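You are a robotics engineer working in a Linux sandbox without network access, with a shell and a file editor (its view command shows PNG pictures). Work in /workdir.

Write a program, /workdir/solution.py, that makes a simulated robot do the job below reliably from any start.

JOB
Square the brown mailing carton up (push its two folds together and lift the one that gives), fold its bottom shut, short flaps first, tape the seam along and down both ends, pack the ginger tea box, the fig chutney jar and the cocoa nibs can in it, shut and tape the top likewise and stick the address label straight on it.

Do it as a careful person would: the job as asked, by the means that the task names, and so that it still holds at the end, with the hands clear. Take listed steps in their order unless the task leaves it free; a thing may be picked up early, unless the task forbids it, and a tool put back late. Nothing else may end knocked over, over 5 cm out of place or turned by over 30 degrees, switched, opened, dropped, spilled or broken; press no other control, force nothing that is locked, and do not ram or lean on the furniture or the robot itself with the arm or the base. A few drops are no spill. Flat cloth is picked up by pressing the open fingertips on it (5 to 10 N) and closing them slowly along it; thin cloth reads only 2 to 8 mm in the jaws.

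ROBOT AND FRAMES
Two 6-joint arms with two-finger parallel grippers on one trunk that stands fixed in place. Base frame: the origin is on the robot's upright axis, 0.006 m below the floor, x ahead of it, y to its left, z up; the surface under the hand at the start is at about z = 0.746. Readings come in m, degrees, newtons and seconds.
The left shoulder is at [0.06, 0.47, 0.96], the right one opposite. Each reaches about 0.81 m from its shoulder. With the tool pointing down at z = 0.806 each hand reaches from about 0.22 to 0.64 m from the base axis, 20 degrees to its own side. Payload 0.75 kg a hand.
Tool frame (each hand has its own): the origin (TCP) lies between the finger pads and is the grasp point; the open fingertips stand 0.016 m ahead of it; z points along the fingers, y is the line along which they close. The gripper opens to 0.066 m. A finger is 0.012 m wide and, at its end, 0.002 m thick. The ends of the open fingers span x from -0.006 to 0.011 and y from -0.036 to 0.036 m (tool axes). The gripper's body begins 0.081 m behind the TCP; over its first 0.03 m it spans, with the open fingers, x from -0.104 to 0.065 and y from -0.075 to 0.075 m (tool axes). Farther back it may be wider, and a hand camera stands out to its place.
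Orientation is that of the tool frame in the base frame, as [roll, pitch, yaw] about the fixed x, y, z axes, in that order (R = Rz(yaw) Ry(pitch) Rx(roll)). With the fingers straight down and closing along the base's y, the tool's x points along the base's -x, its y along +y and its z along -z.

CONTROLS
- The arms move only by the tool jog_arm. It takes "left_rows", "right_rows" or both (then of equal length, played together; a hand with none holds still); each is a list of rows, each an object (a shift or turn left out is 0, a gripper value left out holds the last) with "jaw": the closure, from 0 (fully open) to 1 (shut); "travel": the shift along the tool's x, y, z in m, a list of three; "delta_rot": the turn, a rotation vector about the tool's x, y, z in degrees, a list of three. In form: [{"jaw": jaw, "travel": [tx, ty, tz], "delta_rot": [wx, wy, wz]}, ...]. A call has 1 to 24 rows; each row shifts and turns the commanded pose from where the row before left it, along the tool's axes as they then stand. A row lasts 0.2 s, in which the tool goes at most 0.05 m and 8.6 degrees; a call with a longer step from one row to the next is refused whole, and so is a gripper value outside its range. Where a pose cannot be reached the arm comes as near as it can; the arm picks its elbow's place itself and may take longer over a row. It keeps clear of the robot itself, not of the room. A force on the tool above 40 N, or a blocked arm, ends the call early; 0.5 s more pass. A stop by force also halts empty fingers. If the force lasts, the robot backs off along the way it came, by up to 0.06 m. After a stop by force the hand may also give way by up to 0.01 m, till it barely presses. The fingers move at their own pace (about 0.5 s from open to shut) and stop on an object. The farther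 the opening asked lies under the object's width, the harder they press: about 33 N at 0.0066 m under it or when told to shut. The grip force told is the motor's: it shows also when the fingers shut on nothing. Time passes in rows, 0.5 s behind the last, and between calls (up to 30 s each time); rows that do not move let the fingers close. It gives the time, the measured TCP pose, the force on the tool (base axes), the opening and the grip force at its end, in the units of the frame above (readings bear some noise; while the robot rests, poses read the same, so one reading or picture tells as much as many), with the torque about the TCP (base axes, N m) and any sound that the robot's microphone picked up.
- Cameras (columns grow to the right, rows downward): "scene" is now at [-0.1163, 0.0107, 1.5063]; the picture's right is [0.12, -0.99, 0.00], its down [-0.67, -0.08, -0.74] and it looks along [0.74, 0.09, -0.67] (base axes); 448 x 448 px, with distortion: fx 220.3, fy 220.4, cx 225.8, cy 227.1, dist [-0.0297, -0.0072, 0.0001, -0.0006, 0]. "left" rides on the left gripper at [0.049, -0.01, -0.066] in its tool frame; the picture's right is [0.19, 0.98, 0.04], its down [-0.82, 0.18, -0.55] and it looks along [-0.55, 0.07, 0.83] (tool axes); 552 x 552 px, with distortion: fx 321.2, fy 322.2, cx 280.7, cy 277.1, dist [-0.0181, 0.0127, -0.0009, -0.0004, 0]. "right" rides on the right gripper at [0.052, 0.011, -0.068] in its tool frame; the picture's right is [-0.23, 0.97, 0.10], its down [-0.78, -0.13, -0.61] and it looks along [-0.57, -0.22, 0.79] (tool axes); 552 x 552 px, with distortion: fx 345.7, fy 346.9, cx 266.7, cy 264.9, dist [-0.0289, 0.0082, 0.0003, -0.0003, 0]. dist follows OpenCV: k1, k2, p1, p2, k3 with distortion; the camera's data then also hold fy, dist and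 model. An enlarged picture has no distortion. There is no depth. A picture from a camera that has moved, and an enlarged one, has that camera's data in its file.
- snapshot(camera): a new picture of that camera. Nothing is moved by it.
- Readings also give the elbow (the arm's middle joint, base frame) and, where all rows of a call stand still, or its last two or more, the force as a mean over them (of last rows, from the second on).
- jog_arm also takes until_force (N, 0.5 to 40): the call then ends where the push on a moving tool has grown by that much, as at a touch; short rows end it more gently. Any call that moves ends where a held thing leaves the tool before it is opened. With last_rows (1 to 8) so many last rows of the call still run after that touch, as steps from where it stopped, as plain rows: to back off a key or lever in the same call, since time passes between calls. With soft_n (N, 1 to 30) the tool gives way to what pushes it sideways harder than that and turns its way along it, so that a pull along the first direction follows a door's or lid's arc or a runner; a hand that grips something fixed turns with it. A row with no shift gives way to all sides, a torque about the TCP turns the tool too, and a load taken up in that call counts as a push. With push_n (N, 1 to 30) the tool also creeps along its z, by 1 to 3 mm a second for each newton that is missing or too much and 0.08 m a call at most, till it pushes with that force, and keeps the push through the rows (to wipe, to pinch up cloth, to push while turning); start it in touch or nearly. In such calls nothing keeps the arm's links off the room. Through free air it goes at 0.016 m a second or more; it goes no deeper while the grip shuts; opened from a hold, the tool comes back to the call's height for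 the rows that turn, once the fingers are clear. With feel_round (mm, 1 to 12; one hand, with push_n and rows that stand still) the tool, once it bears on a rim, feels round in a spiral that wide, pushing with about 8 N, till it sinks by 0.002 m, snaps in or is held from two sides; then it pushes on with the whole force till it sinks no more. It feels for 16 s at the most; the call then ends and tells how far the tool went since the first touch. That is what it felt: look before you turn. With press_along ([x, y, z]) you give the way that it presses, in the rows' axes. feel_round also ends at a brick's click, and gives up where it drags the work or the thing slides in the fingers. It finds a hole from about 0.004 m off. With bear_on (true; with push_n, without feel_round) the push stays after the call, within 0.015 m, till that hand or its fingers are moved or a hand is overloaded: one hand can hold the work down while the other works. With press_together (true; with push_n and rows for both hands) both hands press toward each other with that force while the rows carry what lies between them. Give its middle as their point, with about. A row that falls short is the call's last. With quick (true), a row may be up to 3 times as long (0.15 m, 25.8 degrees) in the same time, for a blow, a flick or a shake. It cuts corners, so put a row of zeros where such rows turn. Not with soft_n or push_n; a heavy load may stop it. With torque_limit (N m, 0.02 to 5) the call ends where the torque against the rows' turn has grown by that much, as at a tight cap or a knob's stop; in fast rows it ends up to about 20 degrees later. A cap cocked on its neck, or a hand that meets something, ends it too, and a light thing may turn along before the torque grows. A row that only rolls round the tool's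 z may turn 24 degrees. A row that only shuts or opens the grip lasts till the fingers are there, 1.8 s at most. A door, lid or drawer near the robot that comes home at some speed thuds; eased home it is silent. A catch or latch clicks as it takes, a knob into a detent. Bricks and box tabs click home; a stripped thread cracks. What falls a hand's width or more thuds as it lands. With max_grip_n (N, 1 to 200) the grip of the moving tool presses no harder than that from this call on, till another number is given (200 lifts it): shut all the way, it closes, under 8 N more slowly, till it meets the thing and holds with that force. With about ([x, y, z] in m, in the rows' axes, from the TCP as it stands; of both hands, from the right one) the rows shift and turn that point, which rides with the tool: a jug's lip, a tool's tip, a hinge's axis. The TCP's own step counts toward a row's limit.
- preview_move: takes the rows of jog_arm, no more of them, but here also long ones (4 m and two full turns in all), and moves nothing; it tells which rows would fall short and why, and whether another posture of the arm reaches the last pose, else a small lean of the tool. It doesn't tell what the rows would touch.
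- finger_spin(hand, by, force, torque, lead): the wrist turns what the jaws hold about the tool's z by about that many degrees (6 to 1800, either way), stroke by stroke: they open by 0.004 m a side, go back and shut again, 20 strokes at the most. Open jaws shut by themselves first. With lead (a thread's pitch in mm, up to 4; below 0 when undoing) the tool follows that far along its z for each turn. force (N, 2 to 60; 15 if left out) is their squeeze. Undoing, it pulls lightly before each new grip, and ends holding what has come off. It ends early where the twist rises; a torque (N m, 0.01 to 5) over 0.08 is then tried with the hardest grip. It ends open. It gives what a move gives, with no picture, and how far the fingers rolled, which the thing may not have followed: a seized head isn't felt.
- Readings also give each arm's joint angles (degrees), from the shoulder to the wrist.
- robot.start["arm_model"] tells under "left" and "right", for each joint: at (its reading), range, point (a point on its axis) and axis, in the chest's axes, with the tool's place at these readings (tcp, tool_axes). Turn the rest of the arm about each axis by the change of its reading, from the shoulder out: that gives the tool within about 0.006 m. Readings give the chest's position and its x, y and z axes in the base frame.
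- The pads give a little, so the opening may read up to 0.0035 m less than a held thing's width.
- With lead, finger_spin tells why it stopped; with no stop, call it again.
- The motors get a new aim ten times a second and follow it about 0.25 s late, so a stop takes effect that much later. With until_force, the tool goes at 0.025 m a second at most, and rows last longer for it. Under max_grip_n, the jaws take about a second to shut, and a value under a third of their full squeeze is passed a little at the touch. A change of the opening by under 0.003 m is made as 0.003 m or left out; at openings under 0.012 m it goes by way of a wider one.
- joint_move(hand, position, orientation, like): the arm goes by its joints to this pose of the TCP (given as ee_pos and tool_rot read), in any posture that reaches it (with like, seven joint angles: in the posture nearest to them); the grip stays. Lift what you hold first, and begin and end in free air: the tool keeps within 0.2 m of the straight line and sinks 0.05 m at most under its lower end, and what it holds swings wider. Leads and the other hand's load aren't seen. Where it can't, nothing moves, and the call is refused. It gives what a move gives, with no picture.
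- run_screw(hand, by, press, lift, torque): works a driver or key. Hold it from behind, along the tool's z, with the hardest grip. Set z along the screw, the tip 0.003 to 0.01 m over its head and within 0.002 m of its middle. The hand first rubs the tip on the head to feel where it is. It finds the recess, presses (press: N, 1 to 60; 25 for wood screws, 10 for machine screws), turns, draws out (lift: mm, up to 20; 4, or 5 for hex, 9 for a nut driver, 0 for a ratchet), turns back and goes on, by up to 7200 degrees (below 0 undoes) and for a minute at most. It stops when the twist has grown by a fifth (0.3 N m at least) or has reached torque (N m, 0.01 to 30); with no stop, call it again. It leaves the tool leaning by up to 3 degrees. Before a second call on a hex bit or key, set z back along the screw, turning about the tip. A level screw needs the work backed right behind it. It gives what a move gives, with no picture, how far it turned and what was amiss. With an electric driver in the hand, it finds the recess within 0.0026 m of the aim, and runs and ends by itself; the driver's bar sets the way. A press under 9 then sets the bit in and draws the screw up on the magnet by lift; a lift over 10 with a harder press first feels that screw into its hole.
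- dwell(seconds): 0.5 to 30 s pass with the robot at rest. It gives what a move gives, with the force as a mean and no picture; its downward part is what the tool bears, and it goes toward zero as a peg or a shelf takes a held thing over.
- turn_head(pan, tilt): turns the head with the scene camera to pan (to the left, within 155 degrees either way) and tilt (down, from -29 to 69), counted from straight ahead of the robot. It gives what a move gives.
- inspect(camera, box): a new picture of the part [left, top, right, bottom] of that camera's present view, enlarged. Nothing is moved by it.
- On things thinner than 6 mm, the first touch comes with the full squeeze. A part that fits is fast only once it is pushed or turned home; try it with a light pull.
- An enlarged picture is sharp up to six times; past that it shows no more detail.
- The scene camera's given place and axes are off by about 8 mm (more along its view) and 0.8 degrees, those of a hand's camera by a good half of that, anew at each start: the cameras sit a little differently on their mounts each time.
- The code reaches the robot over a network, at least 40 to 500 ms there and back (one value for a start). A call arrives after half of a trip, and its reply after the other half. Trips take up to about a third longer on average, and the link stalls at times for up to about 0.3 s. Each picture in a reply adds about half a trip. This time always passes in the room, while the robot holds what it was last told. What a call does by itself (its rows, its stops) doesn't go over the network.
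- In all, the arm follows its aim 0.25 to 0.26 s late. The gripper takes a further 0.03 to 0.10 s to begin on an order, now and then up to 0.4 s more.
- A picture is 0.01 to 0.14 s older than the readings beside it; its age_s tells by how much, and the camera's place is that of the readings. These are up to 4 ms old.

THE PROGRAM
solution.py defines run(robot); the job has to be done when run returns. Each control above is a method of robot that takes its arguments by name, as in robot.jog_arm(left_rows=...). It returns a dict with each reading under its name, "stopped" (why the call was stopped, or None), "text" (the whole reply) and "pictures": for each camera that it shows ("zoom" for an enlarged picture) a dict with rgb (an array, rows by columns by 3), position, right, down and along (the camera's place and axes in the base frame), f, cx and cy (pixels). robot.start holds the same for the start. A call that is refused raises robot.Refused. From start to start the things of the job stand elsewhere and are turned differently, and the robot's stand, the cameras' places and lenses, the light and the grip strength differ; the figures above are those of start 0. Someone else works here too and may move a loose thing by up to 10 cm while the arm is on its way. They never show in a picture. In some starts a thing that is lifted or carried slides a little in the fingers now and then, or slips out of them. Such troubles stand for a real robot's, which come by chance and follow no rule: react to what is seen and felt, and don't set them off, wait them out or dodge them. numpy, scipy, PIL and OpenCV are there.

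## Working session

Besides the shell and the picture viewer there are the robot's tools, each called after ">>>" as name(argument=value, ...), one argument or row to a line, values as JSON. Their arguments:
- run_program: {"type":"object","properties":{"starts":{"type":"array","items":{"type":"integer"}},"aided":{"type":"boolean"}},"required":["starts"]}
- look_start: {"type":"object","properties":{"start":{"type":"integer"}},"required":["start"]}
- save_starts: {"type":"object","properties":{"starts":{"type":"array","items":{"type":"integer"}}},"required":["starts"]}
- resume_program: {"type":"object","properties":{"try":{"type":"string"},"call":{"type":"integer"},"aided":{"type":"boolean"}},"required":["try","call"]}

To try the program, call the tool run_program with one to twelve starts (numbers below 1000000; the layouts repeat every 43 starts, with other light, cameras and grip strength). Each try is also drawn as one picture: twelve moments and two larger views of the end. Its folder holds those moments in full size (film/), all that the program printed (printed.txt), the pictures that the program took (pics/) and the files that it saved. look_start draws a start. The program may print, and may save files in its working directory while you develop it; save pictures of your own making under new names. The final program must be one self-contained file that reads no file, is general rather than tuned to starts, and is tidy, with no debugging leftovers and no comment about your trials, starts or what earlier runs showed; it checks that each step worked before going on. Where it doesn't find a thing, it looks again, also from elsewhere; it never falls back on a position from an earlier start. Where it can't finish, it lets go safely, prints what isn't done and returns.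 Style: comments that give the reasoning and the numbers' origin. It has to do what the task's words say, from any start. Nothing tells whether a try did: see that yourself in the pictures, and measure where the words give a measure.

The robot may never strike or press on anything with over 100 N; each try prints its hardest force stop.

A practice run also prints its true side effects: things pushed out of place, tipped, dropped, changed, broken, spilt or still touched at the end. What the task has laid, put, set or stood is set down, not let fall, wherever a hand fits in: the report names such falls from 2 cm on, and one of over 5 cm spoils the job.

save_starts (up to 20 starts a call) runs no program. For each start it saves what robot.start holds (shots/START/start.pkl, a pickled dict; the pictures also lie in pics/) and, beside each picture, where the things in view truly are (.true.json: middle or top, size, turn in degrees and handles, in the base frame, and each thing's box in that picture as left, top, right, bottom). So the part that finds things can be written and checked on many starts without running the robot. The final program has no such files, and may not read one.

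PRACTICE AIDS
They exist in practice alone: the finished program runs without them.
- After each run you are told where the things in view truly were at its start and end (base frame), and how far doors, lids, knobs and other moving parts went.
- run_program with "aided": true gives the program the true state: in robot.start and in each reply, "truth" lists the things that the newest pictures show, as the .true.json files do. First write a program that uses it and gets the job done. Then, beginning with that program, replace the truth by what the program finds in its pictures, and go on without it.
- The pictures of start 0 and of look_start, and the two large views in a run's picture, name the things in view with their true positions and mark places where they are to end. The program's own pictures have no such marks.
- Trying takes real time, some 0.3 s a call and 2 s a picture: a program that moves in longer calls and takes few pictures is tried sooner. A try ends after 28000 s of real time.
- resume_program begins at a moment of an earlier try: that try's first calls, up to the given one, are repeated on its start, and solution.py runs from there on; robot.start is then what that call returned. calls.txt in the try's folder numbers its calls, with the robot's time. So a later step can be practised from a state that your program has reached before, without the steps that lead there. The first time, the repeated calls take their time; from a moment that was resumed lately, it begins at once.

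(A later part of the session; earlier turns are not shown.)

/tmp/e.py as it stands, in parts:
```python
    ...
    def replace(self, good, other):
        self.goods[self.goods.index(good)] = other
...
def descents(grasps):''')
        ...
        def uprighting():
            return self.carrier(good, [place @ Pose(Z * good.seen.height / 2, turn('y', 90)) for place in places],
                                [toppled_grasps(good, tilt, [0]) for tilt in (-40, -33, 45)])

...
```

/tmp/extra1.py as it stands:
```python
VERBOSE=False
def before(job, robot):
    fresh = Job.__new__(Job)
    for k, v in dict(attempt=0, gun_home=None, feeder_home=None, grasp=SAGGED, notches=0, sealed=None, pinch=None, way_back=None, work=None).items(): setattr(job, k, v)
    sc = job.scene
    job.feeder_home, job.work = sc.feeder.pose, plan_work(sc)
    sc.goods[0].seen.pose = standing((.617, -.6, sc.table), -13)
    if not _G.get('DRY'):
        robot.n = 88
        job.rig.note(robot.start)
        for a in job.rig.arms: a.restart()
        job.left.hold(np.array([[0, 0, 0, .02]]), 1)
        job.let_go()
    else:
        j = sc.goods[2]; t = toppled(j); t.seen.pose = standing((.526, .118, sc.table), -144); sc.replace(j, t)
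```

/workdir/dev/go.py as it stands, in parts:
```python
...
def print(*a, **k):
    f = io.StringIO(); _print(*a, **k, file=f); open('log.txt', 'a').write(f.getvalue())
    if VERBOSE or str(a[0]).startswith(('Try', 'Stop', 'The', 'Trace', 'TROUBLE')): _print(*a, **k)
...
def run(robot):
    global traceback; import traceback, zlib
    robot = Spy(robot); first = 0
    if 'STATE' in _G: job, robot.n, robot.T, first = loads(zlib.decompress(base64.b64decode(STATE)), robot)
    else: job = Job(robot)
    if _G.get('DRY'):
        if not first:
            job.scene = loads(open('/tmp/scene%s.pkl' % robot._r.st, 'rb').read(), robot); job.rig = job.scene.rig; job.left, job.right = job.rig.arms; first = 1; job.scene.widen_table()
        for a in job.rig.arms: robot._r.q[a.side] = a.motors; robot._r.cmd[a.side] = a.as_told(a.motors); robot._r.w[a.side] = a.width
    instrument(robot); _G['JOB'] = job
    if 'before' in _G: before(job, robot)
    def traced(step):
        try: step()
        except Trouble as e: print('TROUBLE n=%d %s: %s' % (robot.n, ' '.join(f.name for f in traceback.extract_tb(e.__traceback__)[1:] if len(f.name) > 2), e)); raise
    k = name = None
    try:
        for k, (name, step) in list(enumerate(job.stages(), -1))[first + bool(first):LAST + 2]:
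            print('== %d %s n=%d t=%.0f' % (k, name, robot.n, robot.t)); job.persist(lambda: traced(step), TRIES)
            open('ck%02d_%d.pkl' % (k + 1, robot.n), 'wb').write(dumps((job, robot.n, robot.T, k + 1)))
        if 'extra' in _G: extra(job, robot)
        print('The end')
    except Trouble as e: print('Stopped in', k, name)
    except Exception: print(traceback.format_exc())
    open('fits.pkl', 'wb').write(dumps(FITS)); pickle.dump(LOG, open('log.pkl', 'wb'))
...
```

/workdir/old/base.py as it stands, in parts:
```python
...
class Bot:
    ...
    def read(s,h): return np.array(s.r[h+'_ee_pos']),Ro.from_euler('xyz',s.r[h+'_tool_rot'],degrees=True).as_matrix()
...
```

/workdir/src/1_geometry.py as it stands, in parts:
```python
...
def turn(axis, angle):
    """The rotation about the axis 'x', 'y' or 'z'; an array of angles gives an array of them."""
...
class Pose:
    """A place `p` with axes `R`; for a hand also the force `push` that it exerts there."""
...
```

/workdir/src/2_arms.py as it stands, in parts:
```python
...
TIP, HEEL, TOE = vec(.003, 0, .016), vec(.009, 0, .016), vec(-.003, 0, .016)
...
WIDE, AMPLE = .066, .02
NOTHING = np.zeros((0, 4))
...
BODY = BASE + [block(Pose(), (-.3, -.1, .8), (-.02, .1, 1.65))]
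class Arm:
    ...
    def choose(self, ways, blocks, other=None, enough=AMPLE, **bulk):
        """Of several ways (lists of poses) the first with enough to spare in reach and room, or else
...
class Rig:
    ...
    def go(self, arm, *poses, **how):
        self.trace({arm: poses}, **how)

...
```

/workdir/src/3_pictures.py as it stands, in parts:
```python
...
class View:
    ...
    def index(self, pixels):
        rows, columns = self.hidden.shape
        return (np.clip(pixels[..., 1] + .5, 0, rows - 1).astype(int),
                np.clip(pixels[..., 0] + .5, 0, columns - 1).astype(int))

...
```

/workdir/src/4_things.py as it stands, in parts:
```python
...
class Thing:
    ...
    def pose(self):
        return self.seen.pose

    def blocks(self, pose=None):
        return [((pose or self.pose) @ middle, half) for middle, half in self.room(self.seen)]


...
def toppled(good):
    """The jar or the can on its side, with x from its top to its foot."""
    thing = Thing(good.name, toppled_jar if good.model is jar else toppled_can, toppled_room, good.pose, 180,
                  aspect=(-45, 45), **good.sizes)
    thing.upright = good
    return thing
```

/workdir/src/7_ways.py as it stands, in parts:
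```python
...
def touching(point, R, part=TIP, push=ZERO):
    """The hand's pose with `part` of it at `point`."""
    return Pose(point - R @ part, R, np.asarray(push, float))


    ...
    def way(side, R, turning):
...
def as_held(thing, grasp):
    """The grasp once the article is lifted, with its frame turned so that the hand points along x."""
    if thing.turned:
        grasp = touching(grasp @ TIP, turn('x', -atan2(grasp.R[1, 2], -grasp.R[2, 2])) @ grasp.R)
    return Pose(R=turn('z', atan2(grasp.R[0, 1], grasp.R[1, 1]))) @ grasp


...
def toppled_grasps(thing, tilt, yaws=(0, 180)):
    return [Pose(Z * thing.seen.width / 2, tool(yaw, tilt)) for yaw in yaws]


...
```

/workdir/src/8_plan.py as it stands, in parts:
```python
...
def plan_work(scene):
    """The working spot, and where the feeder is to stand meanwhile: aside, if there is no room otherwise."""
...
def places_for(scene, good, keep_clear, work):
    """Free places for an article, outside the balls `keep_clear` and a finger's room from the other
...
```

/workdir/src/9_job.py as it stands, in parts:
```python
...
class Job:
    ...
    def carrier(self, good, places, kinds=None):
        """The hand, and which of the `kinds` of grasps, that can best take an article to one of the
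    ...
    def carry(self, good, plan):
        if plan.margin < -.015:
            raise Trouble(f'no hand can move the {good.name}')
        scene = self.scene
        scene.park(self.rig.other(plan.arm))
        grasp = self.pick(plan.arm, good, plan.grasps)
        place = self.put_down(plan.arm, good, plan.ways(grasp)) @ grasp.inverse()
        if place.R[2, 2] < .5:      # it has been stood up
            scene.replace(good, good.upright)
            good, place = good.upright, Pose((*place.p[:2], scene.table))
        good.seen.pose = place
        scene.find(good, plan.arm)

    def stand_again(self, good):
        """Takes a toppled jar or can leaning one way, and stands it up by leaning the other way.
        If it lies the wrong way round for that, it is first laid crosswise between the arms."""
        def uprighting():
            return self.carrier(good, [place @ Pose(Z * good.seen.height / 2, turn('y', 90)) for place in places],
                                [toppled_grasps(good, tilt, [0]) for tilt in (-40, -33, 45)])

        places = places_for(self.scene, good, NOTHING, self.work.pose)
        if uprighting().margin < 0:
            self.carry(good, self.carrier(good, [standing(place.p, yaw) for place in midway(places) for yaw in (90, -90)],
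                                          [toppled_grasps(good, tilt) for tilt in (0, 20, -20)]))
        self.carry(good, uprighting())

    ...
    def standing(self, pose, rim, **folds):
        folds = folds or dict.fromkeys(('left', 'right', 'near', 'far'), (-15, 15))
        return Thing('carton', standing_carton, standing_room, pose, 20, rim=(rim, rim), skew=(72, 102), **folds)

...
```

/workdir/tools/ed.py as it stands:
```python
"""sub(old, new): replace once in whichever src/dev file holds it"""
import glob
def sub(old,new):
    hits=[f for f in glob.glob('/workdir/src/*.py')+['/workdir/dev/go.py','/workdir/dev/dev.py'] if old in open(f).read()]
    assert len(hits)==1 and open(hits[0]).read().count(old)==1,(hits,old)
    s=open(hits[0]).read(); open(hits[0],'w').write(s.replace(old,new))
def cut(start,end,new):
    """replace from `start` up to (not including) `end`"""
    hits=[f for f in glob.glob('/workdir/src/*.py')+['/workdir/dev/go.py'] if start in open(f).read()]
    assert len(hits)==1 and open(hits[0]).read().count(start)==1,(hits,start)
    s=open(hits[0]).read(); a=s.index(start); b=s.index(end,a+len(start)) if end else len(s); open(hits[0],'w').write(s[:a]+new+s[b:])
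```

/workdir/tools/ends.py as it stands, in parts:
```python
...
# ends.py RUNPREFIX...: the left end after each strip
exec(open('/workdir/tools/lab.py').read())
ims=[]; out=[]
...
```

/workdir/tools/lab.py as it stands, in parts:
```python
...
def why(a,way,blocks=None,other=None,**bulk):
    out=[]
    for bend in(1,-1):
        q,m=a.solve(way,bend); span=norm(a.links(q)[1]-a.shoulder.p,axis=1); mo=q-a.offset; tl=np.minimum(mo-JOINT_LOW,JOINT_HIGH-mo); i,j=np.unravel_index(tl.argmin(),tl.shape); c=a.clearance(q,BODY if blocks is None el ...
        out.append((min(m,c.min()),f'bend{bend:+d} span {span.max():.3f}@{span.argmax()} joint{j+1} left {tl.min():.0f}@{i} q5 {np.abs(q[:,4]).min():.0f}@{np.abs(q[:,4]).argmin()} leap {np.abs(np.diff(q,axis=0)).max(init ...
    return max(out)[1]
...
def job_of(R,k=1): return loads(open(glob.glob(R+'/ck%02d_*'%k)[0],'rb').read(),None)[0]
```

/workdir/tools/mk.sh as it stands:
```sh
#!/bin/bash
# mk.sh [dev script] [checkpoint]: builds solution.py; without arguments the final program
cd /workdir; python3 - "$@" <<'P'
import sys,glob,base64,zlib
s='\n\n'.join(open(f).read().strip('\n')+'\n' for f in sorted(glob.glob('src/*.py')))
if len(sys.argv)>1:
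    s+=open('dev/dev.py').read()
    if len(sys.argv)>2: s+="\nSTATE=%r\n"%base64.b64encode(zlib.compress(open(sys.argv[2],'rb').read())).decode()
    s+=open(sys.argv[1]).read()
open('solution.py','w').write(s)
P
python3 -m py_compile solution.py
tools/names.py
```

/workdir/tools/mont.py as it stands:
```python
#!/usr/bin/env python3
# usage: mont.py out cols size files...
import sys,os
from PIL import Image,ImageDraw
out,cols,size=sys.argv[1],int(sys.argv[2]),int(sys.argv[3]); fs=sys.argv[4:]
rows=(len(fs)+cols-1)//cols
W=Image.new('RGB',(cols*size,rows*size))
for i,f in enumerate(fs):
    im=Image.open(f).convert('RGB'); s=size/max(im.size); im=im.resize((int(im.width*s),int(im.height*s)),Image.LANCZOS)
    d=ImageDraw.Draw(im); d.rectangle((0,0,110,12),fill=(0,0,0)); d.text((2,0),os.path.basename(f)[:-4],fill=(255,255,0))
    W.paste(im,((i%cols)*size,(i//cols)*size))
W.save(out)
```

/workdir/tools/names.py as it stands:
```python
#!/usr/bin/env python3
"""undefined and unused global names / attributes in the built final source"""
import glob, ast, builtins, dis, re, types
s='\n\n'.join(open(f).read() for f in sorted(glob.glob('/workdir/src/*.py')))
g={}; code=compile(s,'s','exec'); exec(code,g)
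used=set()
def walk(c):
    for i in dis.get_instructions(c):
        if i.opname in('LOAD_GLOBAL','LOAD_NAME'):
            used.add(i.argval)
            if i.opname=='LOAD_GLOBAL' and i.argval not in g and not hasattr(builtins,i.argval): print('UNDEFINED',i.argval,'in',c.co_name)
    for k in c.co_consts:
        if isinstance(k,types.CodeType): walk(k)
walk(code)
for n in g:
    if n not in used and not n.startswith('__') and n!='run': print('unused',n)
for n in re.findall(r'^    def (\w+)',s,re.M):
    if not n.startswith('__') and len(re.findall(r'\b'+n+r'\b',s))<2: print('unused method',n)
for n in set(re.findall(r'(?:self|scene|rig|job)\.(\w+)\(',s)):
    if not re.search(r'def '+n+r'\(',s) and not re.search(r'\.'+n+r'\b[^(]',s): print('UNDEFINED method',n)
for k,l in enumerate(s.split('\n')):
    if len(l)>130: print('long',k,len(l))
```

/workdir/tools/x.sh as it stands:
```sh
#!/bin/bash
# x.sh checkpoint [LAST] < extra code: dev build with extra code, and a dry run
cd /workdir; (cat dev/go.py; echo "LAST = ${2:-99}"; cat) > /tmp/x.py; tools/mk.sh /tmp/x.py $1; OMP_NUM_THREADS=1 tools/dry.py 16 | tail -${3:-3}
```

```bash
cd /workdir && python3 - <<'E'
exec(open('tools/ed.py').read())
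s=open('dev/go.py').read()
s=s.replace("except Trouble as e: print('Stopped in', k, name)","except Trouble as e: print('Stopped in', k, name, e)")
open('dev/go.py','w').write(s)
E
cat > /tmp/a.py <<'E'
exec(open('/workdir/tools/lab.py').read())
job=job_of('runs/108_start133'); sc=job.scene; job.attempt=0; job.work=plan_work(sc)
sc.goods[0].seen.pose = standing((.617, -.6, sc.table), -13)
j = sc.goods[2]; t = toppled(j); t.seen.pose = standing((.526, .118, sc.table), -144); sc.replace(j, t)
print([ (g.name,g.pose.p,g.pose.yaw) for g in sc.goods+[sc.feeder]])
B=BODY+sc.blocks(t)
for a in job.rig.arms:
  for tilt in (0,20,-20,-33,-40,45):
    for g in toppled_grasps(t,tilt):
        print(a.side,tilt,why(a,(t.pose@descents([g]))[0],B,width=WIDE))
E
python3 /tmp/a.py
```

```text
[('ginger tea box', array([ 0.617, -0.6  ,  0.744]), np.float64(-13.0)), ('cocoa nibs can', array([0.4623, 0.1888, 0.744 ]), np.float64(-90.0)), ('fig chutney jar', array([0.526, 0.118, 0.744]), np.float64(-144.0)), ('label feeder', array([0.6358, 0.0782, 0.744 ]), np.float64(-76.06366455052286))]
left 0 bend+1 span 0.596@0 joint2 left 8@2 q5 75@2 leap 8 clear -0.023@2
left 0 bend-1 span 0.596@0 joint4 left -3@1 q5 75@2 leap 11 clear -0.023@2
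left 20 bend-1 span 0.606@1 joint2 left -9@2 q5 98@2 leap 8 clear -0.027@2
left 20 bend-1 span 0.574@0 joint4 left 5@0 q5 67@2 leap 9 clear -0.010@2
left -20 bend-1 span 0.574@0 joint2 left 11@2 q5 67@2 leap 8 clear -0.013@2
left -20 bend-1 span 0.606@1 joint2 left -9@2 q5 98@2 leap 8 clear -0.025@2
left -33 bend-1 span 0.565@0 joint2 left 11@2 q5 66@2 leap 7 clear -0.003@2
left -33 bend-1 span 0.606@0 joint2 left -11@2 q5 102@2 leap 8 clear -0.018@2
left -40 bend+1 span 0.562@0 joint2 left 9@2 q5 68@2 leap 7 clear -0.000@1
left -40 bend-1 span 0.606@0 joint2 left -12@2 q5 105@2 leap 8 clear -0.019@2
left 45 bend-1 span 0.606@1 joint2 left -13@2 q5 107@2 leap 8 clear -0.021@2
left 45 bend+1 span 0.561@2 joint2 left 8@2 q5 69@2 leap 9 clear -0.004@1
right 0 bend+1 span 0.606@0 joint2 left -8@2 q5 91@2 leap 5 clear 0.012@1
right 0 bend-1 span 0.606@0 joint2 left -8@2 q5 91@2 leap 11 clear 0.045@2
right 20 bend-1 span 0.606@0 joint2 left -9@2 q5 109@0 leap 5 clear -0.022@1
right 20 bend-1 span 0.606@1 joint2 left -9@2 q5 71@2 leap 12 clear 0.046@2
right -20 bend-1 span 0.606@0 joint2 left -9@2 q5 71@2 leap 5 clear 0.046@2
right -20 bend-1 span 0.606@1 joint5 left -19@0 q5 109@2 leap 11 clear 0.005@2
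right -33 bend-1 span 0.606@0 joint2 left -10@2 q5 57@2 leap 5 clear 0.018@1
right -33 bend-1 span 0.606@0 joint5 left -30@0 q5 120@2 leap 10 clear -0.004@0
right -40 bend-1 span 0.606@1 joint2 left -12@2 q5 42@0 leap 18 clear 0.003@1
right -40 bend-1 span 0.606@0 joint5 left -35@0 q5 126@2 leap 10 clear -0.014@0
right 45 bend-1 span 0.606@0 joint5 left -29@1 q5 129@0 leap 5 clear -0.043@0
right 45 bend-1 span 0.606@1 joint2 left -13@2 q5 44@2 leap 32 clear -0.003@1
```

```bash
cd /workdir && cat tools/ed.py && python3 - <<'E'
exec(open('tools/ed.py').read())
sub("if uprighting().margin < 0:","if uprighting().margin < -.002:")
sub("for tilt in (0, 20, -20)]))","for tilt in (0, 20, -20, 40, -40)]))")
E
sed -i 's/^    sc = job.scene$/    sc = job.scene; _G["TRIES"] = 5/' /tmp/extra1.py; rm /tmp/dry/16/log.txt
tools/x.sh runs/108_start133/ck01_68.pkl 1 30 < /tmp/extra1.py; tail -30 /tmp/dry/16/log.txt | cut -c1-200
```

```text
"""sub(old, new): replace once in whichever src/dev file holds it"""
import glob
def sub(old,new):
    hits=[f for f in glob.glob('/workdir/src/*.py')+['/workdir/dev/go.py','/workdir/dev/dev.py'] if old in open(f).read()]
    assert len(hits)==1 and open(hits[0]).read().count(old)==1,(hits,old)
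    s=open(hits[0]).read(); open(hits[0],'w').write(s.replace(old,new))
def cut(start,end,new):
    """replace from `start` up to (not including) `end`"""
    hits=[f for f in glob.glob('/workdir/src/*.py')+['/workdir/dev/go.py'] if start in open(f).read()]
    assert len(hits)==1 and open(hits[0]).read().count(start)==1,(hits,start)
    s=open(hits[0]).read(); a=s.index(start); b=s.index(end,a+len(start)) if end else len(s); open(hits[0],'w').write(s[:a]+new+s[b:])
Trying again, as no hand can move the fig chutney jar.
The end
== dry 16: 76 calls, 6 pics, sim 217 s, cpu 14 s
  spot (0.412 -0.126 -97) 0.013 ['gin', 'fig'] 2s
  spot (0.380 -0.207 -72) 0.003 ['gin'] 3s
== 1 square the carton up n=68 t=0
Trying again, as no hand can move the fig chutney jar.
  75 enter left -0.000 #0 [-53.  51.  55.  49.  79.  79.] ['pick', 'hover']
  79 look toppled_jar(hand) q0.00 (0.526 0.118 -144) moved [0 0] aspect=0 width=0.052 height=0.066 err [116  -1] -64 [0.052, 0.052, 0.066]
  79 enter left -0.000 #0 [-53.  51.  55.  49.  79.  79.] ['pick', 'hover']
  82 look toppled_jar(hand) q0.00 (0.526 0.118 -144) moved [0 0] aspect=0 width=0.052 height=0.066 err [116  -1] -64 [0.052, 0.052, 0.066]
  97 look toppled_jar(hand) q0.00 (0.340 0.000 90) moved [0 0] aspect=0 width=0.052 height=0.066 err [ -70 -119] -10 [0.052, 0.052, 0.066]
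  100 look toppled_jar(hand) q0.00 (0.340 0.000 90) moved [0 0] aspect=0 width=0.052 height=0.066 err [ -70 -119] -10 [0.052, 0.052, 0.066]
  103 enter right -0.005 #59 [  58.   30.   97. -153.   -1.  -27.] ['carry', 'put_down']
  spot (0.412 -0.126 -97) 0.013 ['fig'] 2s
  114 look jar(hand) q0.00 (0.400 0.080 0) moved [0 0] width=0.052 height=0.066 err [-10 -39] 0 [0.052, 0.052, 0.066]
  117 look jar(hand) q0.00 (0.400 0.080 0) moved [0 0] width=0.052 height=0.066 err [-10 -39] 0 [0.052, 0.052, 0.066]
  spot (0.408 -0.127 -97) 0.013 [] 0s
  129 enter left 0.010 #1 [-49.  55.  47. -25.  52.  46.] ['drag', 'enter_carton']
  spot (0.408 -0.127 -97) 0.013 [] 0s
The end
```

```bash
cd /workdir && cat > /tmp/a.py <<'E'
exec(open('/workdir/tools/lab.py').read())
job=job_of('runs/108_start133'); sc=job.scene; job.attempt=2; job.work=plan_work(sc)
sc.goods[0].seen.pose = standing((.617, -.6, sc.table), -13)
j = sc.goods[2]; t = toppled(j); sc.replace(j, t)
B=BODY+sc.blocks(t)
for p,yaw in (((.526,.118),-144),((.34,0),90),((.34,0),-90)):
  t.seen.pose = standing((*p, sc.table), yaw); places=places_for(sc,t,NOTHING,job.work.pose)
  for a in job.rig.arms:
    for tilt in (-25,-33,-40,-50,45,55):
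      g=toppled_grasps(t,tilt,[0])[0]
      m=a.choose(t.pose@descents([g]),B,width=WIDE).margin
      if m<-.006: continue
      opts=descents([place @ Pose(Z * t.seen.height / 2, turn('y', 90))@g for place in places])
      c=a.choose(opts,B,width=WIDE,enough=.008)
      print(yaw,a.side,tilt,'%.3f'%m,'put %.3f'%c.margin,opts.index(c.way),c.way[-1].p,why(a,c.way,B,width=WIDE))
E
python3 /tmp/a.py; grep -n "def tool" -A8 src/1_geometry.py
```

```text
-144 left -33 -0.003 put -0.023 114 [0.3509 0.1636 0.777 ] bend+1 span 0.489@2 joint2 left -10@2 q5 122@1 leap 11 clear -0.023@1
-144 left -40 -0.000 put -0.031 114 [0.3509 0.1636 0.777 ] bend+1 span 0.501@2 joint2 left -13@2 q5 128@1 leap 11 clear -0.021@1
-144 left -50 0.001 put -0.042 66 [0.3512 0.1435 0.777 ] bend+1 span 0.527@2 joint2 left -19@2 q5 134@2 leap 13 clear -0.026@0
90 left -25 0.020 put -0.013 124 [0.3699 0.284  0.777 ] bend+1 span 0.465@2 joint5 left -5@0 q5 119@2 leap 11 clear 0.008@0
90 left -33 0.020 put -0.023 114 [0.3509 0.1636 0.777 ] bend+1 span 0.489@2 joint2 left -10@2 q5 122@1 leap 11 clear -0.023@1
90 left -40 0.020 put -0.031 114 [0.3509 0.1636 0.777 ] bend+1 span 0.501@2 joint2 left -13@2 q5 128@1 leap 11 clear -0.021@1
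90 left -50 0.020 put -0.042 66 [0.3512 0.1435 0.777 ] bend+1 span 0.527@2 joint2 left -19@2 q5 134@2 leap 13 clear -0.026@0
90 right 45 0.020 put -0.005 59 [0.3863 0.0579 0.777 ] bend-1 span 0.479@2 joint4 left -0@1 q5 1@0 leap 25 clear 0.054@2
90 right 55 0.020 put -0.004 97 [ 0.3262 -0.0421  0.777 ] bend-1 span 0.389@1 joint4 left -0@1 q5 1@2 leap 15 clear 0.032@2
-90 left 45 0.020 put 0.010 43 [0.3285 0.0767 0.777 ] bend+1 span 0.585@0 joint5 left 8@0 q5 96@2 leap 16 clear 0.031@0
-90 left 55 0.020 put 0.012 27 [0.3282 0.0568 0.777 ] bend+1 span 0.583@0 joint2 left 12@2 q5 89@2 leap 16 clear 0.042@0
-90 right -25 0.020 put -0.009 99 [ 0.3455 -0.0416  0.777 ] bend+1 span 0.426@2 joint2 left -3@2 q5 107@1 leap 18 clear -0.007@0
-90 right -33 0.020 put -0.018 97 [ 0.3262 -0.0421  0.777 ] bend+1 span 0.444@2 joint5 left -7@0 q5 116@1 leap 17 clear -0.011@0
-90 right -40 0.019 put -0.026 97 [ 0.3262 -0.0421  0.777 ] bend+1 span 0.468@2 joint2 left -11@2 q5 121@1 leap 16 clear -0.013@0
-90 right -50 0.000 put -0.038 97 [ 0.3262 -0.0421  0.777 ] bend+1 span 0.502@2 joint2 left -17@2 q5 126@2 leap 14 clear -0.022@0
86:def tool(yaw, tilt, spin=0):
87-    """The tool's axes with the fingers `tilt` off straight down, pointing towards `yaw`.
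88-    Without `spin` the jaws close level and the hand's bulky side (-x) is the upper one."""
89-    return turn('z', yaw) @ turn('y', 180 - tilt) @ turn('z', spin)
90-
91-
92-class Pose:
93-    """A place `p` with axes `R`; for a hand also the force `push` that it exerts there."""
94-
```

```bash
cd /workdir && python3 - <<'E'
exec(open('tools/ed.py').read())
cut("        def uprighting():","        places = places_for(self.scene, good, NOTHING, self.work.pose)\n        if uprighting",
"""        def uprighting():
            on_foot = Pose((-good.seen.width / 2, 0, good.seen.height / 2), turn('y', 90))
            return self.carrier(good, [place @ on_foot for place in places],
                                [toppled_grasps(good, tilt, [180 * (tilt < 0)]) for tilt in (-40, -30, 50)])

""")
sub("good, place = good.upright, Pose((*place.p[:2], scene.table))","good, place = good.upright, Pose((*(place @ grasp.p)[:2], scene.table))")
E
sed -i 's/g=toppled_grasps(t,tilt,\[0\])/g=toppled_grasps(t,tilt,[180*(tilt<0)])/' /tmp/a.py; tools/mk.sh dev/go.py; python3 /tmp/a.py
```

```text
90 right -25 0.020 put 0.013 1 [ 0.3267 -0.0223  0.777 ] bend-1 span 0.352@2 joint3 left 26@0 q5 33@0 leap 11 clear 0.013@2
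90 right -33 0.020 put 0.018 1 [ 0.3267 -0.0223  0.777 ] bend-1 span 0.359@2 joint3 left 30@0 q5 17@0 leap 10 clear 0.033@2
90 right -40 0.019 put 0.009 91 [ 0.3055 -0.1016  0.777 ] bend-1 span 0.293@2 joint3 left 18@0 q5 10@0 leap 12 clear 0.013@2
90 right -50 0.000 put 0.008 51 [ 0.4822 -0.0189  0.777 ] bend+1 span 0.488@2 joint2 left 24@2 q5 10@2 leap 9 clear 0.026@2
90 right 45 0.020 put -0.005 59 [0.3863 0.0579 0.777 ] bend-1 span 0.479@2 joint4 left -0@1 q5 1@0 leap 25 clear 0.054@2
90 right 55 0.020 put -0.004 97 [ 0.3262 -0.0421  0.777 ] bend-1 span 0.389@1 joint4 left -0@1 q5 1@2 leap 15 clear 0.032@2
-90 left -25 0.020 put 0.010 90 [ 0.3345 -0.0584  0.777 ] bend-1 span 0.541@2 joint2 left 7@2 q5 67@2 leap 10 clear 0.017@2
-90 left -33 0.020 put 0.014 0 [0.3533 0.0223 0.777 ] bend-1 span 0.491@2 joint2 left 18@2 q5 62@2 leap 11 clear 0.014@2
-90 left -40 0.020 put 0.020 0 [0.3533 0.0223 0.777 ] bend-1 span 0.491@2 joint2 left 20@2 q5 58@2 leap 11 clear 0.034@2
-90 left -50 0.020 put 0.020 0 [0.3533 0.0223 0.777 ] bend-1 span 0.493@2 joint2 left 23@2 q5 54@2 leap 11 clear 0.048@2
-90 left 45 0.020 put 0.010 43 [0.3285 0.0767 0.777 ] bend+1 span 0.585@0 joint5 left 8@0 q5 96@2 leap 16 clear 0.031@0
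-90 left 55 0.020 put 0.012 27 [0.3282 0.0568 0.777 ] bend+1 span 0.583@0 joint2 left 12@2 q5 89@2 leap 16 clear 0.042@0
```

```bash
cd /workdir && rm /tmp/dry/16/log.txt
tools/x.sh runs/108_start133/ck01_68.pkl 1 30 < /tmp/extra1.py; tail -30 /tmp/dry/16/log.txt | cut -c1-200
```

```text
Trying again, as no hand can move the fig chutney jar.
The end
== dry 16: 76 calls, 6 pics, sim 219 s, cpu 13 s
  spot (0.412 -0.126 -97) 0.013 ['gin', 'fig'] 2s
  spot (0.380 -0.207 -72) 0.003 ['gin'] 3s
== 1 square the carton up n=68 t=0
Trying again, as no hand can move the fig chutney jar.
  75 enter left -0.000 #0 [-53.  51.  55.  49.  79.  79.] ['pick', 'hover']
  79 look toppled_jar(hand) q0.00 (0.526 0.118 -144) moved [0 0] aspect=0 width=0.052 height=0.066 err [116  -1] -64 [0.052, 0.052, 0.066]
  79 enter left -0.000 #0 [-53.  51.  55.  49.  79.  79.] ['pick', 'hover']
  82 look toppled_jar(hand) q0.00 (0.526 0.118 -144) moved [0 0] aspect=0 width=0.052 height=0.066 err [116  -1] -64 [0.052, 0.052, 0.066]
  97 look toppled_jar(hand) q0.00 (0.340 0.000 90) moved [0 0] aspect=0 width=0.052 height=0.066 err [ -70 -119] -10 [0.052, 0.052, 0.066]
  100 look toppled_jar(hand) q0.00 (0.340 0.000 90) moved [0 0] aspect=0 width=0.052 height=0.066 err [ -70 -119] -10 [0.052, 0.052, 0.066]
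  103 enter right -0.004 #5 [  60.   22.  107. -173.   -3.   -7.] ['carry', 'put_down']
  spot (0.412 -0.126 -97) 0.013 ['fig'] 2s
  114 look jar(hand) q0.00 (0.340 0.020 0) moved [0 0] width=0.052 height=0.066 err [-70 -99] 0 [0.052, 0.052, 0.066]
  117 look jar(hand) q0.00 (0.340 0.020 0) moved [0 0] width=0.052 height=0.066 err [-70 -99] 0 [0.052, 0.052, 0.066]
  spot (0.408 -0.127 -97) 0.013 [] 0s
  129 enter left 0.010 #1 [-49.  55.  47. -25.  52.  46.] ['drag', 'enter_carton']
  spot (0.408 -0.127 -97) 0.013 [] 0s
The end
```

```bash
cd /workdir && python3 - <<'E'
exec(open('tools/ed.py').read())
sub('''    if thing.turned:
        grasp = touching(grasp @ TIP, turn('x', -atan2''','''    if thing.upright:       # its two ends differ
        return grasp
    if thing.turned:
        grasp = touching(grasp @ TIP, turn('x', -atan2''')
E
rm /tmp/dry/16/log.txt
tools/x.sh runs/108_start133/ck01_68.pkl 1 30 < /tmp/extra1.py; tail -30 /tmp/dry/16/log.txt | cut -c1-200
```

```text
Trying again, as no hand can move the fig chutney jar.
The end
== dry 16: 77 calls, 6 pics, sim 220 s, cpu 14 s
  spot (0.412 -0.126 -97) 0.013 ['gin', 'fig'] 2s
  spot (0.380 -0.207 -72) 0.003 ['gin'] 3s
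== 1 square the carton up n=68 t=0
Trying again, as no hand can move the fig chutney jar.
  75 enter left -0.000 #0 [-53.  51.  55.  49.  79.  79.] ['pick', 'hover']
  79 look toppled_jar(hand) q0.00 (0.526 0.118 -144) moved [0 0] aspect=0 width=0.052 height=0.066 err [116  -1] -64 [0.052, 0.052, 0.066]
  79 enter left -0.000 #0 [-53.  51.  55.  49.  79.  79.] ['pick', 'hover']
  82 look toppled_jar(hand) q0.00 (0.526 0.118 -144) moved [0 0] aspect=0 width=0.052 height=0.066 err [116  -1] -64 [0.052, 0.052, 0.066]
  98 look toppled_jar(hand) q0.00 (0.340 0.000 90) moved [0 0] aspect=0 width=0.052 height=0.066 err [ -70 -119] -10 [0.052, 0.052, 0.066]
  101 look toppled_jar(hand) q0.00 (0.340 0.000 90) moved [0 0] aspect=0 width=0.052 height=0.066 err [ -70 -119] -10 [0.052, 0.052, 0.066]
  spot (0.412 -0.126 -97) 0.013 ['fig'] 2s
  115 look jar(hand) q0.00 (0.340 0.000 0) moved [0 0] width=0.052 height=0.066 err [ -70 -119] 0 [0.052, 0.052, 0.066]
  118 look jar(hand) q0.00 (0.340 0.000 0) moved [0 0] width=0.052 height=0.066 err [ -70 -119] 0 [0.052, 0.052, 0.066]
  spot (0.408 -0.127 -97) 0.013 [] 0s
  130 enter left 0.010 #1 [-49.  55.  47. -25.  52.  46.] ['drag', 'enter_carton']
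  spot (0.408 -0.127 -97) 0.013 [] 0s
The end
```

>>> resume_program(
  try="108_start133",
  call=88,
  aided=true,
)

```text
start 133: the program ran to its end; ended at 414 s after 97 calls; force stops 4, the hardest at 40 N; side effects: parcel label is still touched; gift chutney was dropped, not set down; fig chutney jar was let fall 8 cm into its place; picture: runs/119_start133/film.png
truly, at the start (base frame, m): brown mailing carton middle [0.481, -0.216, 0.746], turned -104.0 degrees; ginger tea box middle [0.374, 0.075, 0.774], turned -54.0 degrees; brown mailing carton inside top [0.438, -0.205, 0.822], turned -104.0 degrees; fig chutney jar middle [0.465, 0.042, 0.777], turned -108.0 degrees; cocoa nibs can middle [0.458, 0.189, 0.782], turned -136.0 degrees; address label middle [0.607, 0.073, 0.819], turned -76.0 degrees; brown mailing carton back bottom flap middle [0.359, -0.34, 0.755], turned to 0.0 degrees (shut 90.0, open 0.0); brown mailing carton front bottom flap middle [0.395, -0.195, 0.746], turned to 0.0 degrees (shut 90.0, open 0.0); brown mailing carton left bottom flap middle [0.407, -0.162, 0.752], turned to 0.0 degrees (shut 90.0, open 0.0); brown mailing carton back wall middle [0.445, -0.362, 0.755], turned to 178.0 degrees (shut 90.0, open 0.0); brown mailing carton left wall middle [0.49, -0.182, 0.752], turned to 2.0 degrees (shut 90.0, open 0.0); label feeder middle [0.632, 0.079, 0.781], turned -76.0 degrees; brown mailing carton back top flap middle [0.531, -0.383, 0.755], turned to 0.0 degrees (shut 90.0, open 0.0); brown mailing carton front top flap middle [0.568, -0.238, 0.746], turned to 0.0 degrees (shut 90.0, open 0.0); brown mailing carton left top flap middle [0.572, -0.203, 0.752], turned to 0.0 degrees (shut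 90.0, open 0.0); red tape gun middle [0.399, -0.568, 0.773], turned -15.0 degrees
truly, at the end (base frame, m): brown mailing carton middle [0.481, -0.216, 0.746], turned -104.0 degrees; ginger tea box middle [0.615, -0.6, 0.774], turned 167.0 degrees; brown mailing carton inside top [0.438, -0.205, 0.822], turned -104.0 degrees; fig chutney jar middle [0.522, 0.118, 0.769], turned -45.0 degrees; cocoa nibs can middle [0.458, 0.189, 0.782], turned -136.0 degrees; address label middle [0.607, 0.073, 0.819], turned -76.0 degrees; label feeder middle [0.633, 0.079, 0.781], turned -76.0 degrees; brown mailing carton left wall middle [0.49, -0.182, 0.752], turned to 2.0 degrees (shut 90.0, open 0.0); brown mailing carton left bottom flap middle [0.407, -0.162, 0.752], turned to 0.0 degrees (shut 90.0, open 0.0); brown mailing carton left top flap middle [0.572, -0.203, 0.752], turned to 0.0 degrees (shut 90.0, open 0.0); brown mailing carton front bottom flap middle [0.395, -0.195, 0.746], turned to 0.0 degrees (shut 90.0, open 0.0); red tape gun middle [0.399, -0.568, 0.773], turned -15.0 degrees; brown mailing carton right bottom flap middle [0.354, -0.375, 0.748], turned to -0.0 degrees (shut 90.0, open 0.0)
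truly, parts that move: brown mailing carton back bottom flap turns from 90 (shut) to 0 (open) degrees: 0 at the start, 0 to 0 on the way, 0 at the end; brown mailing carton front bottom flap turns from 90 (shut) to 0 (open) degrees: 0 at the start, 0 to 0 on the way, 0 at the end; brown mailing carton left bottom flap turns from 90 (shut) to 0 (open) degrees: 0 at the start, 0 to 0 on the way, 0 at the end; brown mailing carton back wall turns from 90 (shut) to 0 (open) degrees: 178 at the start, 178 to 178 on the way, 178 at the end; brown mailing carton left wall turns from 90 (shut) to 0 (open) degrees: 2 at the start, 2 to 2 on the way, 2 at the end; brown mailing carton back top flap turns from 90 (shut) to 0 (open) degrees: 0 at the start, 0 to 0 on the way, 0 at the end; brown mailing carton front top flap turns from 90 (shut) to 0 (open) degrees: 0 at the start, 0 to 0 on the way, 0 at the end; brown mailing carton left top flap turns from 90 (shut) to 0 (open) degrees: 0 at the start, 0 to 0 on the way, 0 at the end
TROUBLE n=130 square_up make_room clear bring carry pick hover find: the fig chutney jar is not to be seen as it should be
Trying again, as the fig chutney jar is not to be seen as it should be.
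Trying again, as a move was stopped: stopped in row 5 (left hand): the force on the tool passed its limit at 40 N (the readings are from after the stop); the commanded pose is now the measured one.
Trying again, as a move was stopped: stopped in row 6 (left hand): the force on the tool passed its limit at 40 N (the readings are from after the stop); the commanded pose is now the measured one.
Trying again, as a move was stopped: stopped in row 5 (left hand): the force on the tool passed its limit at 40 N (the readings are from after the stop); the commanded pose is now the measured one.
Stopped in 1 square the carton up a move was stopped: stopped in row 5 (left hand): the force on the tool passed its limit at 40 N (the readings are from after the stop); the commanded pose is now the measured one
```

```bash
cd /workdir && cut -c1-190 runs/119_start133/log.txt | grep -v "^   *true"; ls runs/119_start133/*.jpg | tail -12; sed -n 130,150p runs/119_start133/calls.txt | tr '\n' ';'
```

```text
   TXT 0 stopped in row 9 (left hand): the held thing left the tool; the commanded pose is now the measured one
  spot (0.412 -0.126 -97) 0.013 ['gin', 'fig'] 2s
  spot (0.380 -0.207 -72) 0.003 ['gin'] 3s
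== 1 square the carton up n=94 t=244
  95 look flat_carton q0.89 (0.482 -0.216 -104) moved [0 0] 
  spot (0.412 -0.126 -97) 0.013 ['fig'] 2s
  98 look jar(hand) q0.13 (0.470 0.038 -90) moved [ 3 -3] width=0.05 height=0.0644 err [-52 -80] -0 [0.052, 0.052, 0.066]
  99 look jar q0.41 (0.520 0.119 -90) moved [53 78] width=0.0524 height=0.0641 err [-2  1] -0 [0.052, 0.052, 0.066]
  100 look jar q0.42 (0.521 0.112 -90) moved [ 1 -7] width=0.054 height=0.0679 err [-1 -6] -0 [0.052, 0.052, 0.066]
  103 look jar q0.17 (0.465 0.021 -90) moved [ -2 -20] width=0.0503 height=0.066 err [-57 -97] -0 [0.052, 0.052, 0.066]
  104 look jar q0.32 (0.513 -0.085 -90) moved [  46 -126] width=0.0501 height=0.0649 err [  -9 -203] -0 [0.052, 0.052, 0.066]
  105 look jar q0.31 (0.512 -0.084 -90) moved [-1  1] width=0.0508 height=0.0655 err [ -10 -202] -0 [0.052, 0.052, 0.066]
  107 look jar(hand) q0.34 (0.486 0.145 -90) moved [ 19 105] width=0.054 height=0.0679 err [-36  27] -0 [0.052, 0.052, 0.066]
  112 look jar q0.54 (0.462 0.189 -90) moved [-1  0] width=0.0534 height=0.0654 err [-60  71] -0 [0.052, 0.052, 0.066]
  113 look jar q0.53 (0.570 -0.641 -90) moved [0 1] width=0.05 height=0.0643 err [  48 -759] -0 [0.052, 0.052, 0.066]
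  114 look jar q0.37 (0.377 -0.207 -90) moved [0 0] width=0.05 height=0.0641 err [-145 -325] -0 [0.052, 0.052, 0.066]
  116 look jar(hand) q0.46 (0.462 0.189 -90) moved [ 0 -1] width=0.0539 height=0.068 err [-60  71] -0 [0.052, 0.052, 0.066]
  119 look jar(hand) q0.39 (0.665 -0.657 -90) moved [ 95 -15] width=0.05 height=0.0675 err [ 143 -775] -0 [0.052, 0.052, 0.066]
  122 look jar(hand) q0.31 (0.347 -0.319 -90) moved [ -30 -113] width=0.05 height=0.0648 err [-175 -437] -0 [0.052, 0.052, 0.066]
  125 look jar(hand) q0.46 (0.142 -0.717 -90) moved [2 3] width=0.05 height=0.0665 err [-380 -835] -0 [0.052, 0.052, 0.066]
  130 look toppled_jar q0.84 (0.526 0.118 -145) moved [-2 -1] aspect=-11.2 width=0.05 height=0.064 err [4 0] 80 [0.052, 0.052, 0.066]
TROUBLE n=130 square_up make_room clear bring carry pick hover find: the fig chutney jar is not to be seen as it should be
Trying again, as the fig chutney jar is not to be seen as it should be.
  137 enter left -0.001 #0 [-53.  50.  56.  49.  78.  79.] ['pick', 'hover']
  140 look toppled_jar(hand) q0.78 (0.525 0.119 -143) moved [-2  1] aspect=-6.19 width=0.0503 height=0.068 err [3 1] 82 [0.052, 0.052, 0.066]
  142 look toppled_jar(hand) q0.78 (0.527 0.120 -143) moved [2 2] aspect=-6.84 width=0.05 height=0.0642 err [5 2] 82 [0.052, 0.052, 0.066]
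   TXT 143 stopped in row 5 (left hand): the force on the tool passed its limit at 40 N (the readings are from after the stop); the commanded pose is now the measured one
Trying again, as a move was stopped: stopped in row 5 (left hand): the force on the tool passed its limit at 40 N (the readings are from after the stop); the commanded pose is now the measur
  151 enter left -0.001 #0 [-53.  51.  55.  49.  80.  78.] ['pick', 'hover']
  154 look toppled_jar(hand) q0.77 (0.525 0.118 -143) moved [0 0] aspect=4.76 width=0.05 height=0.068 err [3 0] 82 [0.052, 0.052, 0.066]
  156 look toppled_jar(hand) q0.80 (0.527 0.120 -144) moved [2 2] aspect=-7.6 width=0.0508 height=0.064 err [5 2] 81 [0.052, 0.052, 0.066]
   TXT 157 stopped in row 6 (left hand): the force on the tool passed its limit at 40 N (the readings are from after the stop); the commanded pose is now the measured one
Trying again, as a move was stopped: stopped in row 6 (left hand): the force on the tool passed its limit at 40 N (the readings are from after the stop); the commanded pose is now the measur
  165 enter left -0.001 #0 [-53.  51.  55.  49.  79.  78.] ['pick', 'hover']
  168 look toppled_jar(hand) q0.80 (0.525 0.118 -145) moved [0 0] aspect=-5.86 width=0.0508 height=0.0678 err [3 0] 80 [0.052, 0.052, 0.066]
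  170 look toppled_jar(hand) q0.78 (0.527 0.120 -144) moved [2 2] aspect=-6.92 width=0.0507 height=0.064 err [5 2] 81 [0.052, 0.052, 0.066]
   TXT 171 stopped in row 5 (left hand): the force on the tool passed its limit at 40 N (the readings are from after the stop); the commanded pose is now the measured one
Trying again, as a move was stopped: stopped in row 5 (left hand): the force on the tool passed its limit at 40 N (the readings are from after the stop); the commanded pose is now the measur
  179 enter left -0.001 #0 [-53.  50.  57.  50.  77.  79.] ['pick', 'hover']
  182 look toppled_jar(hand) q0.80 (0.525 0.118 -144) moved [0 0] aspect=-2.73 width=0.05 height=0.068 err [3 0] 81 [0.052, 0.052, 0.066]
  184 look toppled_jar(hand) q0.80 (0.527 0.120 -145) moved [2 2] aspect=-8.39 width=0.0505 height=0.064 err [5 2] 80 [0.052, 0.052, 0.066]
   TXT 185 stopped in row 5 (left hand): the force on the tool passed its limit at 40 N (the readings are from after the stop); the commanded pose is now the measured one
Stopped in 1 square the carton up a move was stopped: stopped in row 5 (left hand): the force on the tool passed its limit at 40 N (the readings are from after the stop); the commanded pose 
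runs/119_start133/fit119_jar.jpg
runs/119_start133/fit122_jar.jpg
runs/119_start133/fit125_jar.jpg
runs/119_start133/fit130_toppled_jar.jpg
runs/119_start133/fit140_toppled_jar.jpg
runs/119_start133/fit142_toppled_jar.jpg
runs/119_start133/fit154_toppled_jar.jpg
runs/119_start133/fit156_toppled_jar.jpg
runs/119_start133/fit168_toppled_jar.jpg
runs/119_start133/fit170_toppled_jar.jpg
runs/119_start133/fit182_toppled_jar.jpg
runs/119_start133/fit184_toppled_jar.jpg
130 308.2 s inspect;131 310.9 s jog_arm;132 313.0 s jog_arm;133 313.9 s joint_move;134 315.3 s jog_arm;135 316.1 s joint_move;136 317.6 s jog_arm;137 318.9 s jog_arm;138 324.4 s jog_arm;139 325.9 s jog_arm;140 326.0 s inspect;141 328.5 s jog_arm;142 328.7 s inspect;143 330.9 s jog_arm;144 333.0 s jog_arm;145 335.1 s jog_arm;146 335.9 s joint_move;147 341.4 s jog_arm;148 342.7 s jog_arm;149 343.6 s joint_move;150 345.0 s jog_arm;
```

View /workdir/runs/119_start133/film.png

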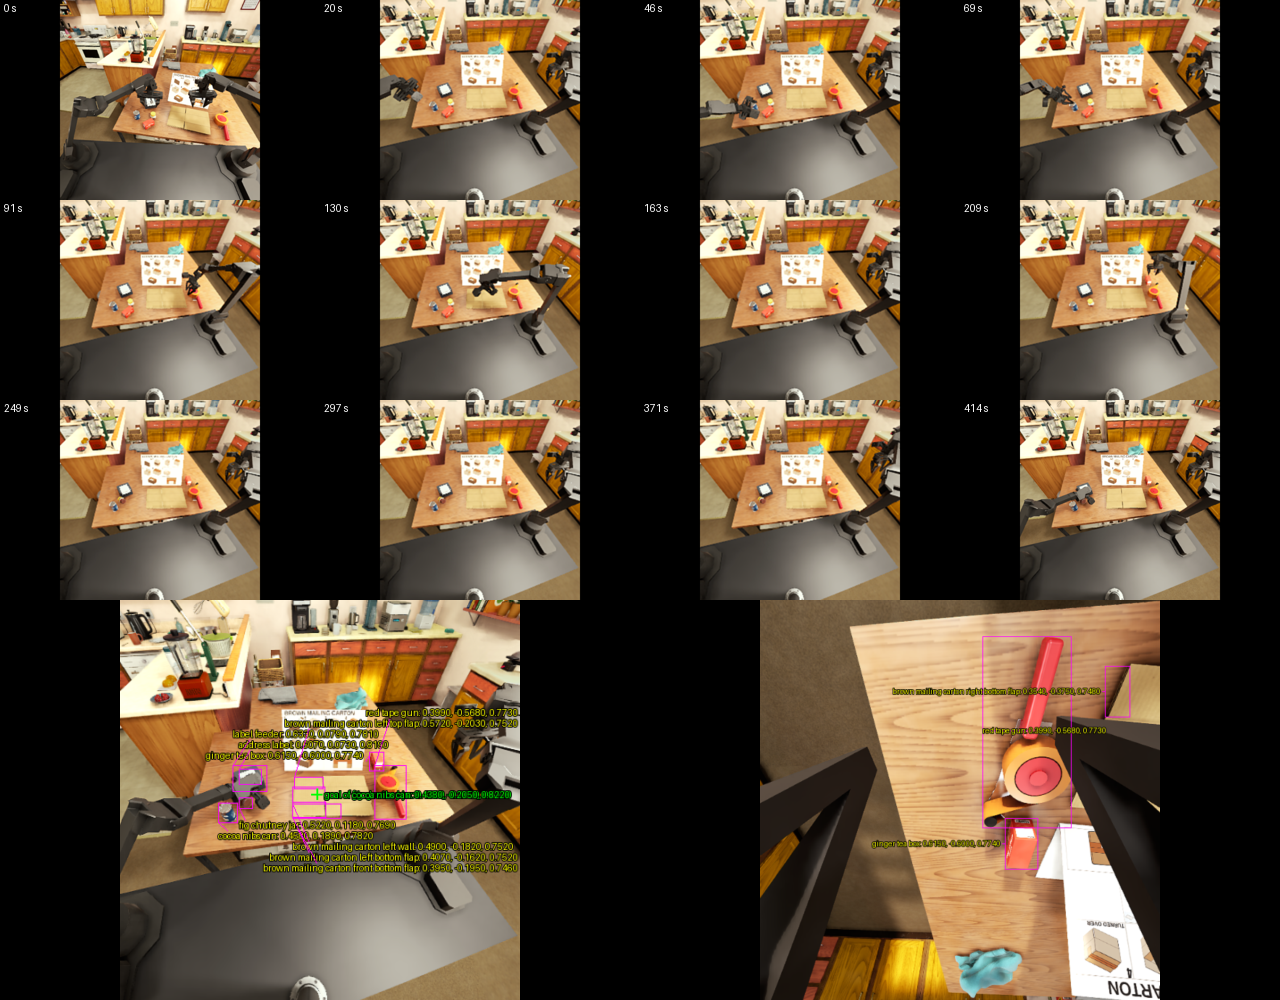

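```bash
cd /workdir && ls runs/119_start133/film; python3 - <<'E'
import cv2,glob
f=sorted(glob.glob('runs/119_start133/film/*'))
print(f[-3:])
im=cv2.imread([x for x in f if '414' in x or '11' in x.split('/')[-1][:2]][0]); print(im.shape)
h=im.shape[0]; c=im[int(h*.36):int(h*.62),int(h*.18):int(h*.44)]
cv2.imwrite('/tmp/c.jpg',cv2.resize(c,(448,448),interpolation=cv2.INTER_CUBIC))
E
tools/mont.py /tmp/m.png 3 400 /tmp/c.jpg runs/119_start133/fit130_toppled_jar.jpg runs/119_start133/fit142_toppled_jar.jpg
```

```text
00_0s.png
01_20s.png
02_46s.png
03_69s.png
04_91s.png
05_130s.png
06_163s.png
07_209s.png
08_249s.png
09_297s.png
10_371s.png
11_414s.png
['runs/119_start133/film/09_297s.png', 'runs/119_start133/film/10_371s.png', 'runs/119_start133/film/11_414s.png']
(400, 640, 3)
```

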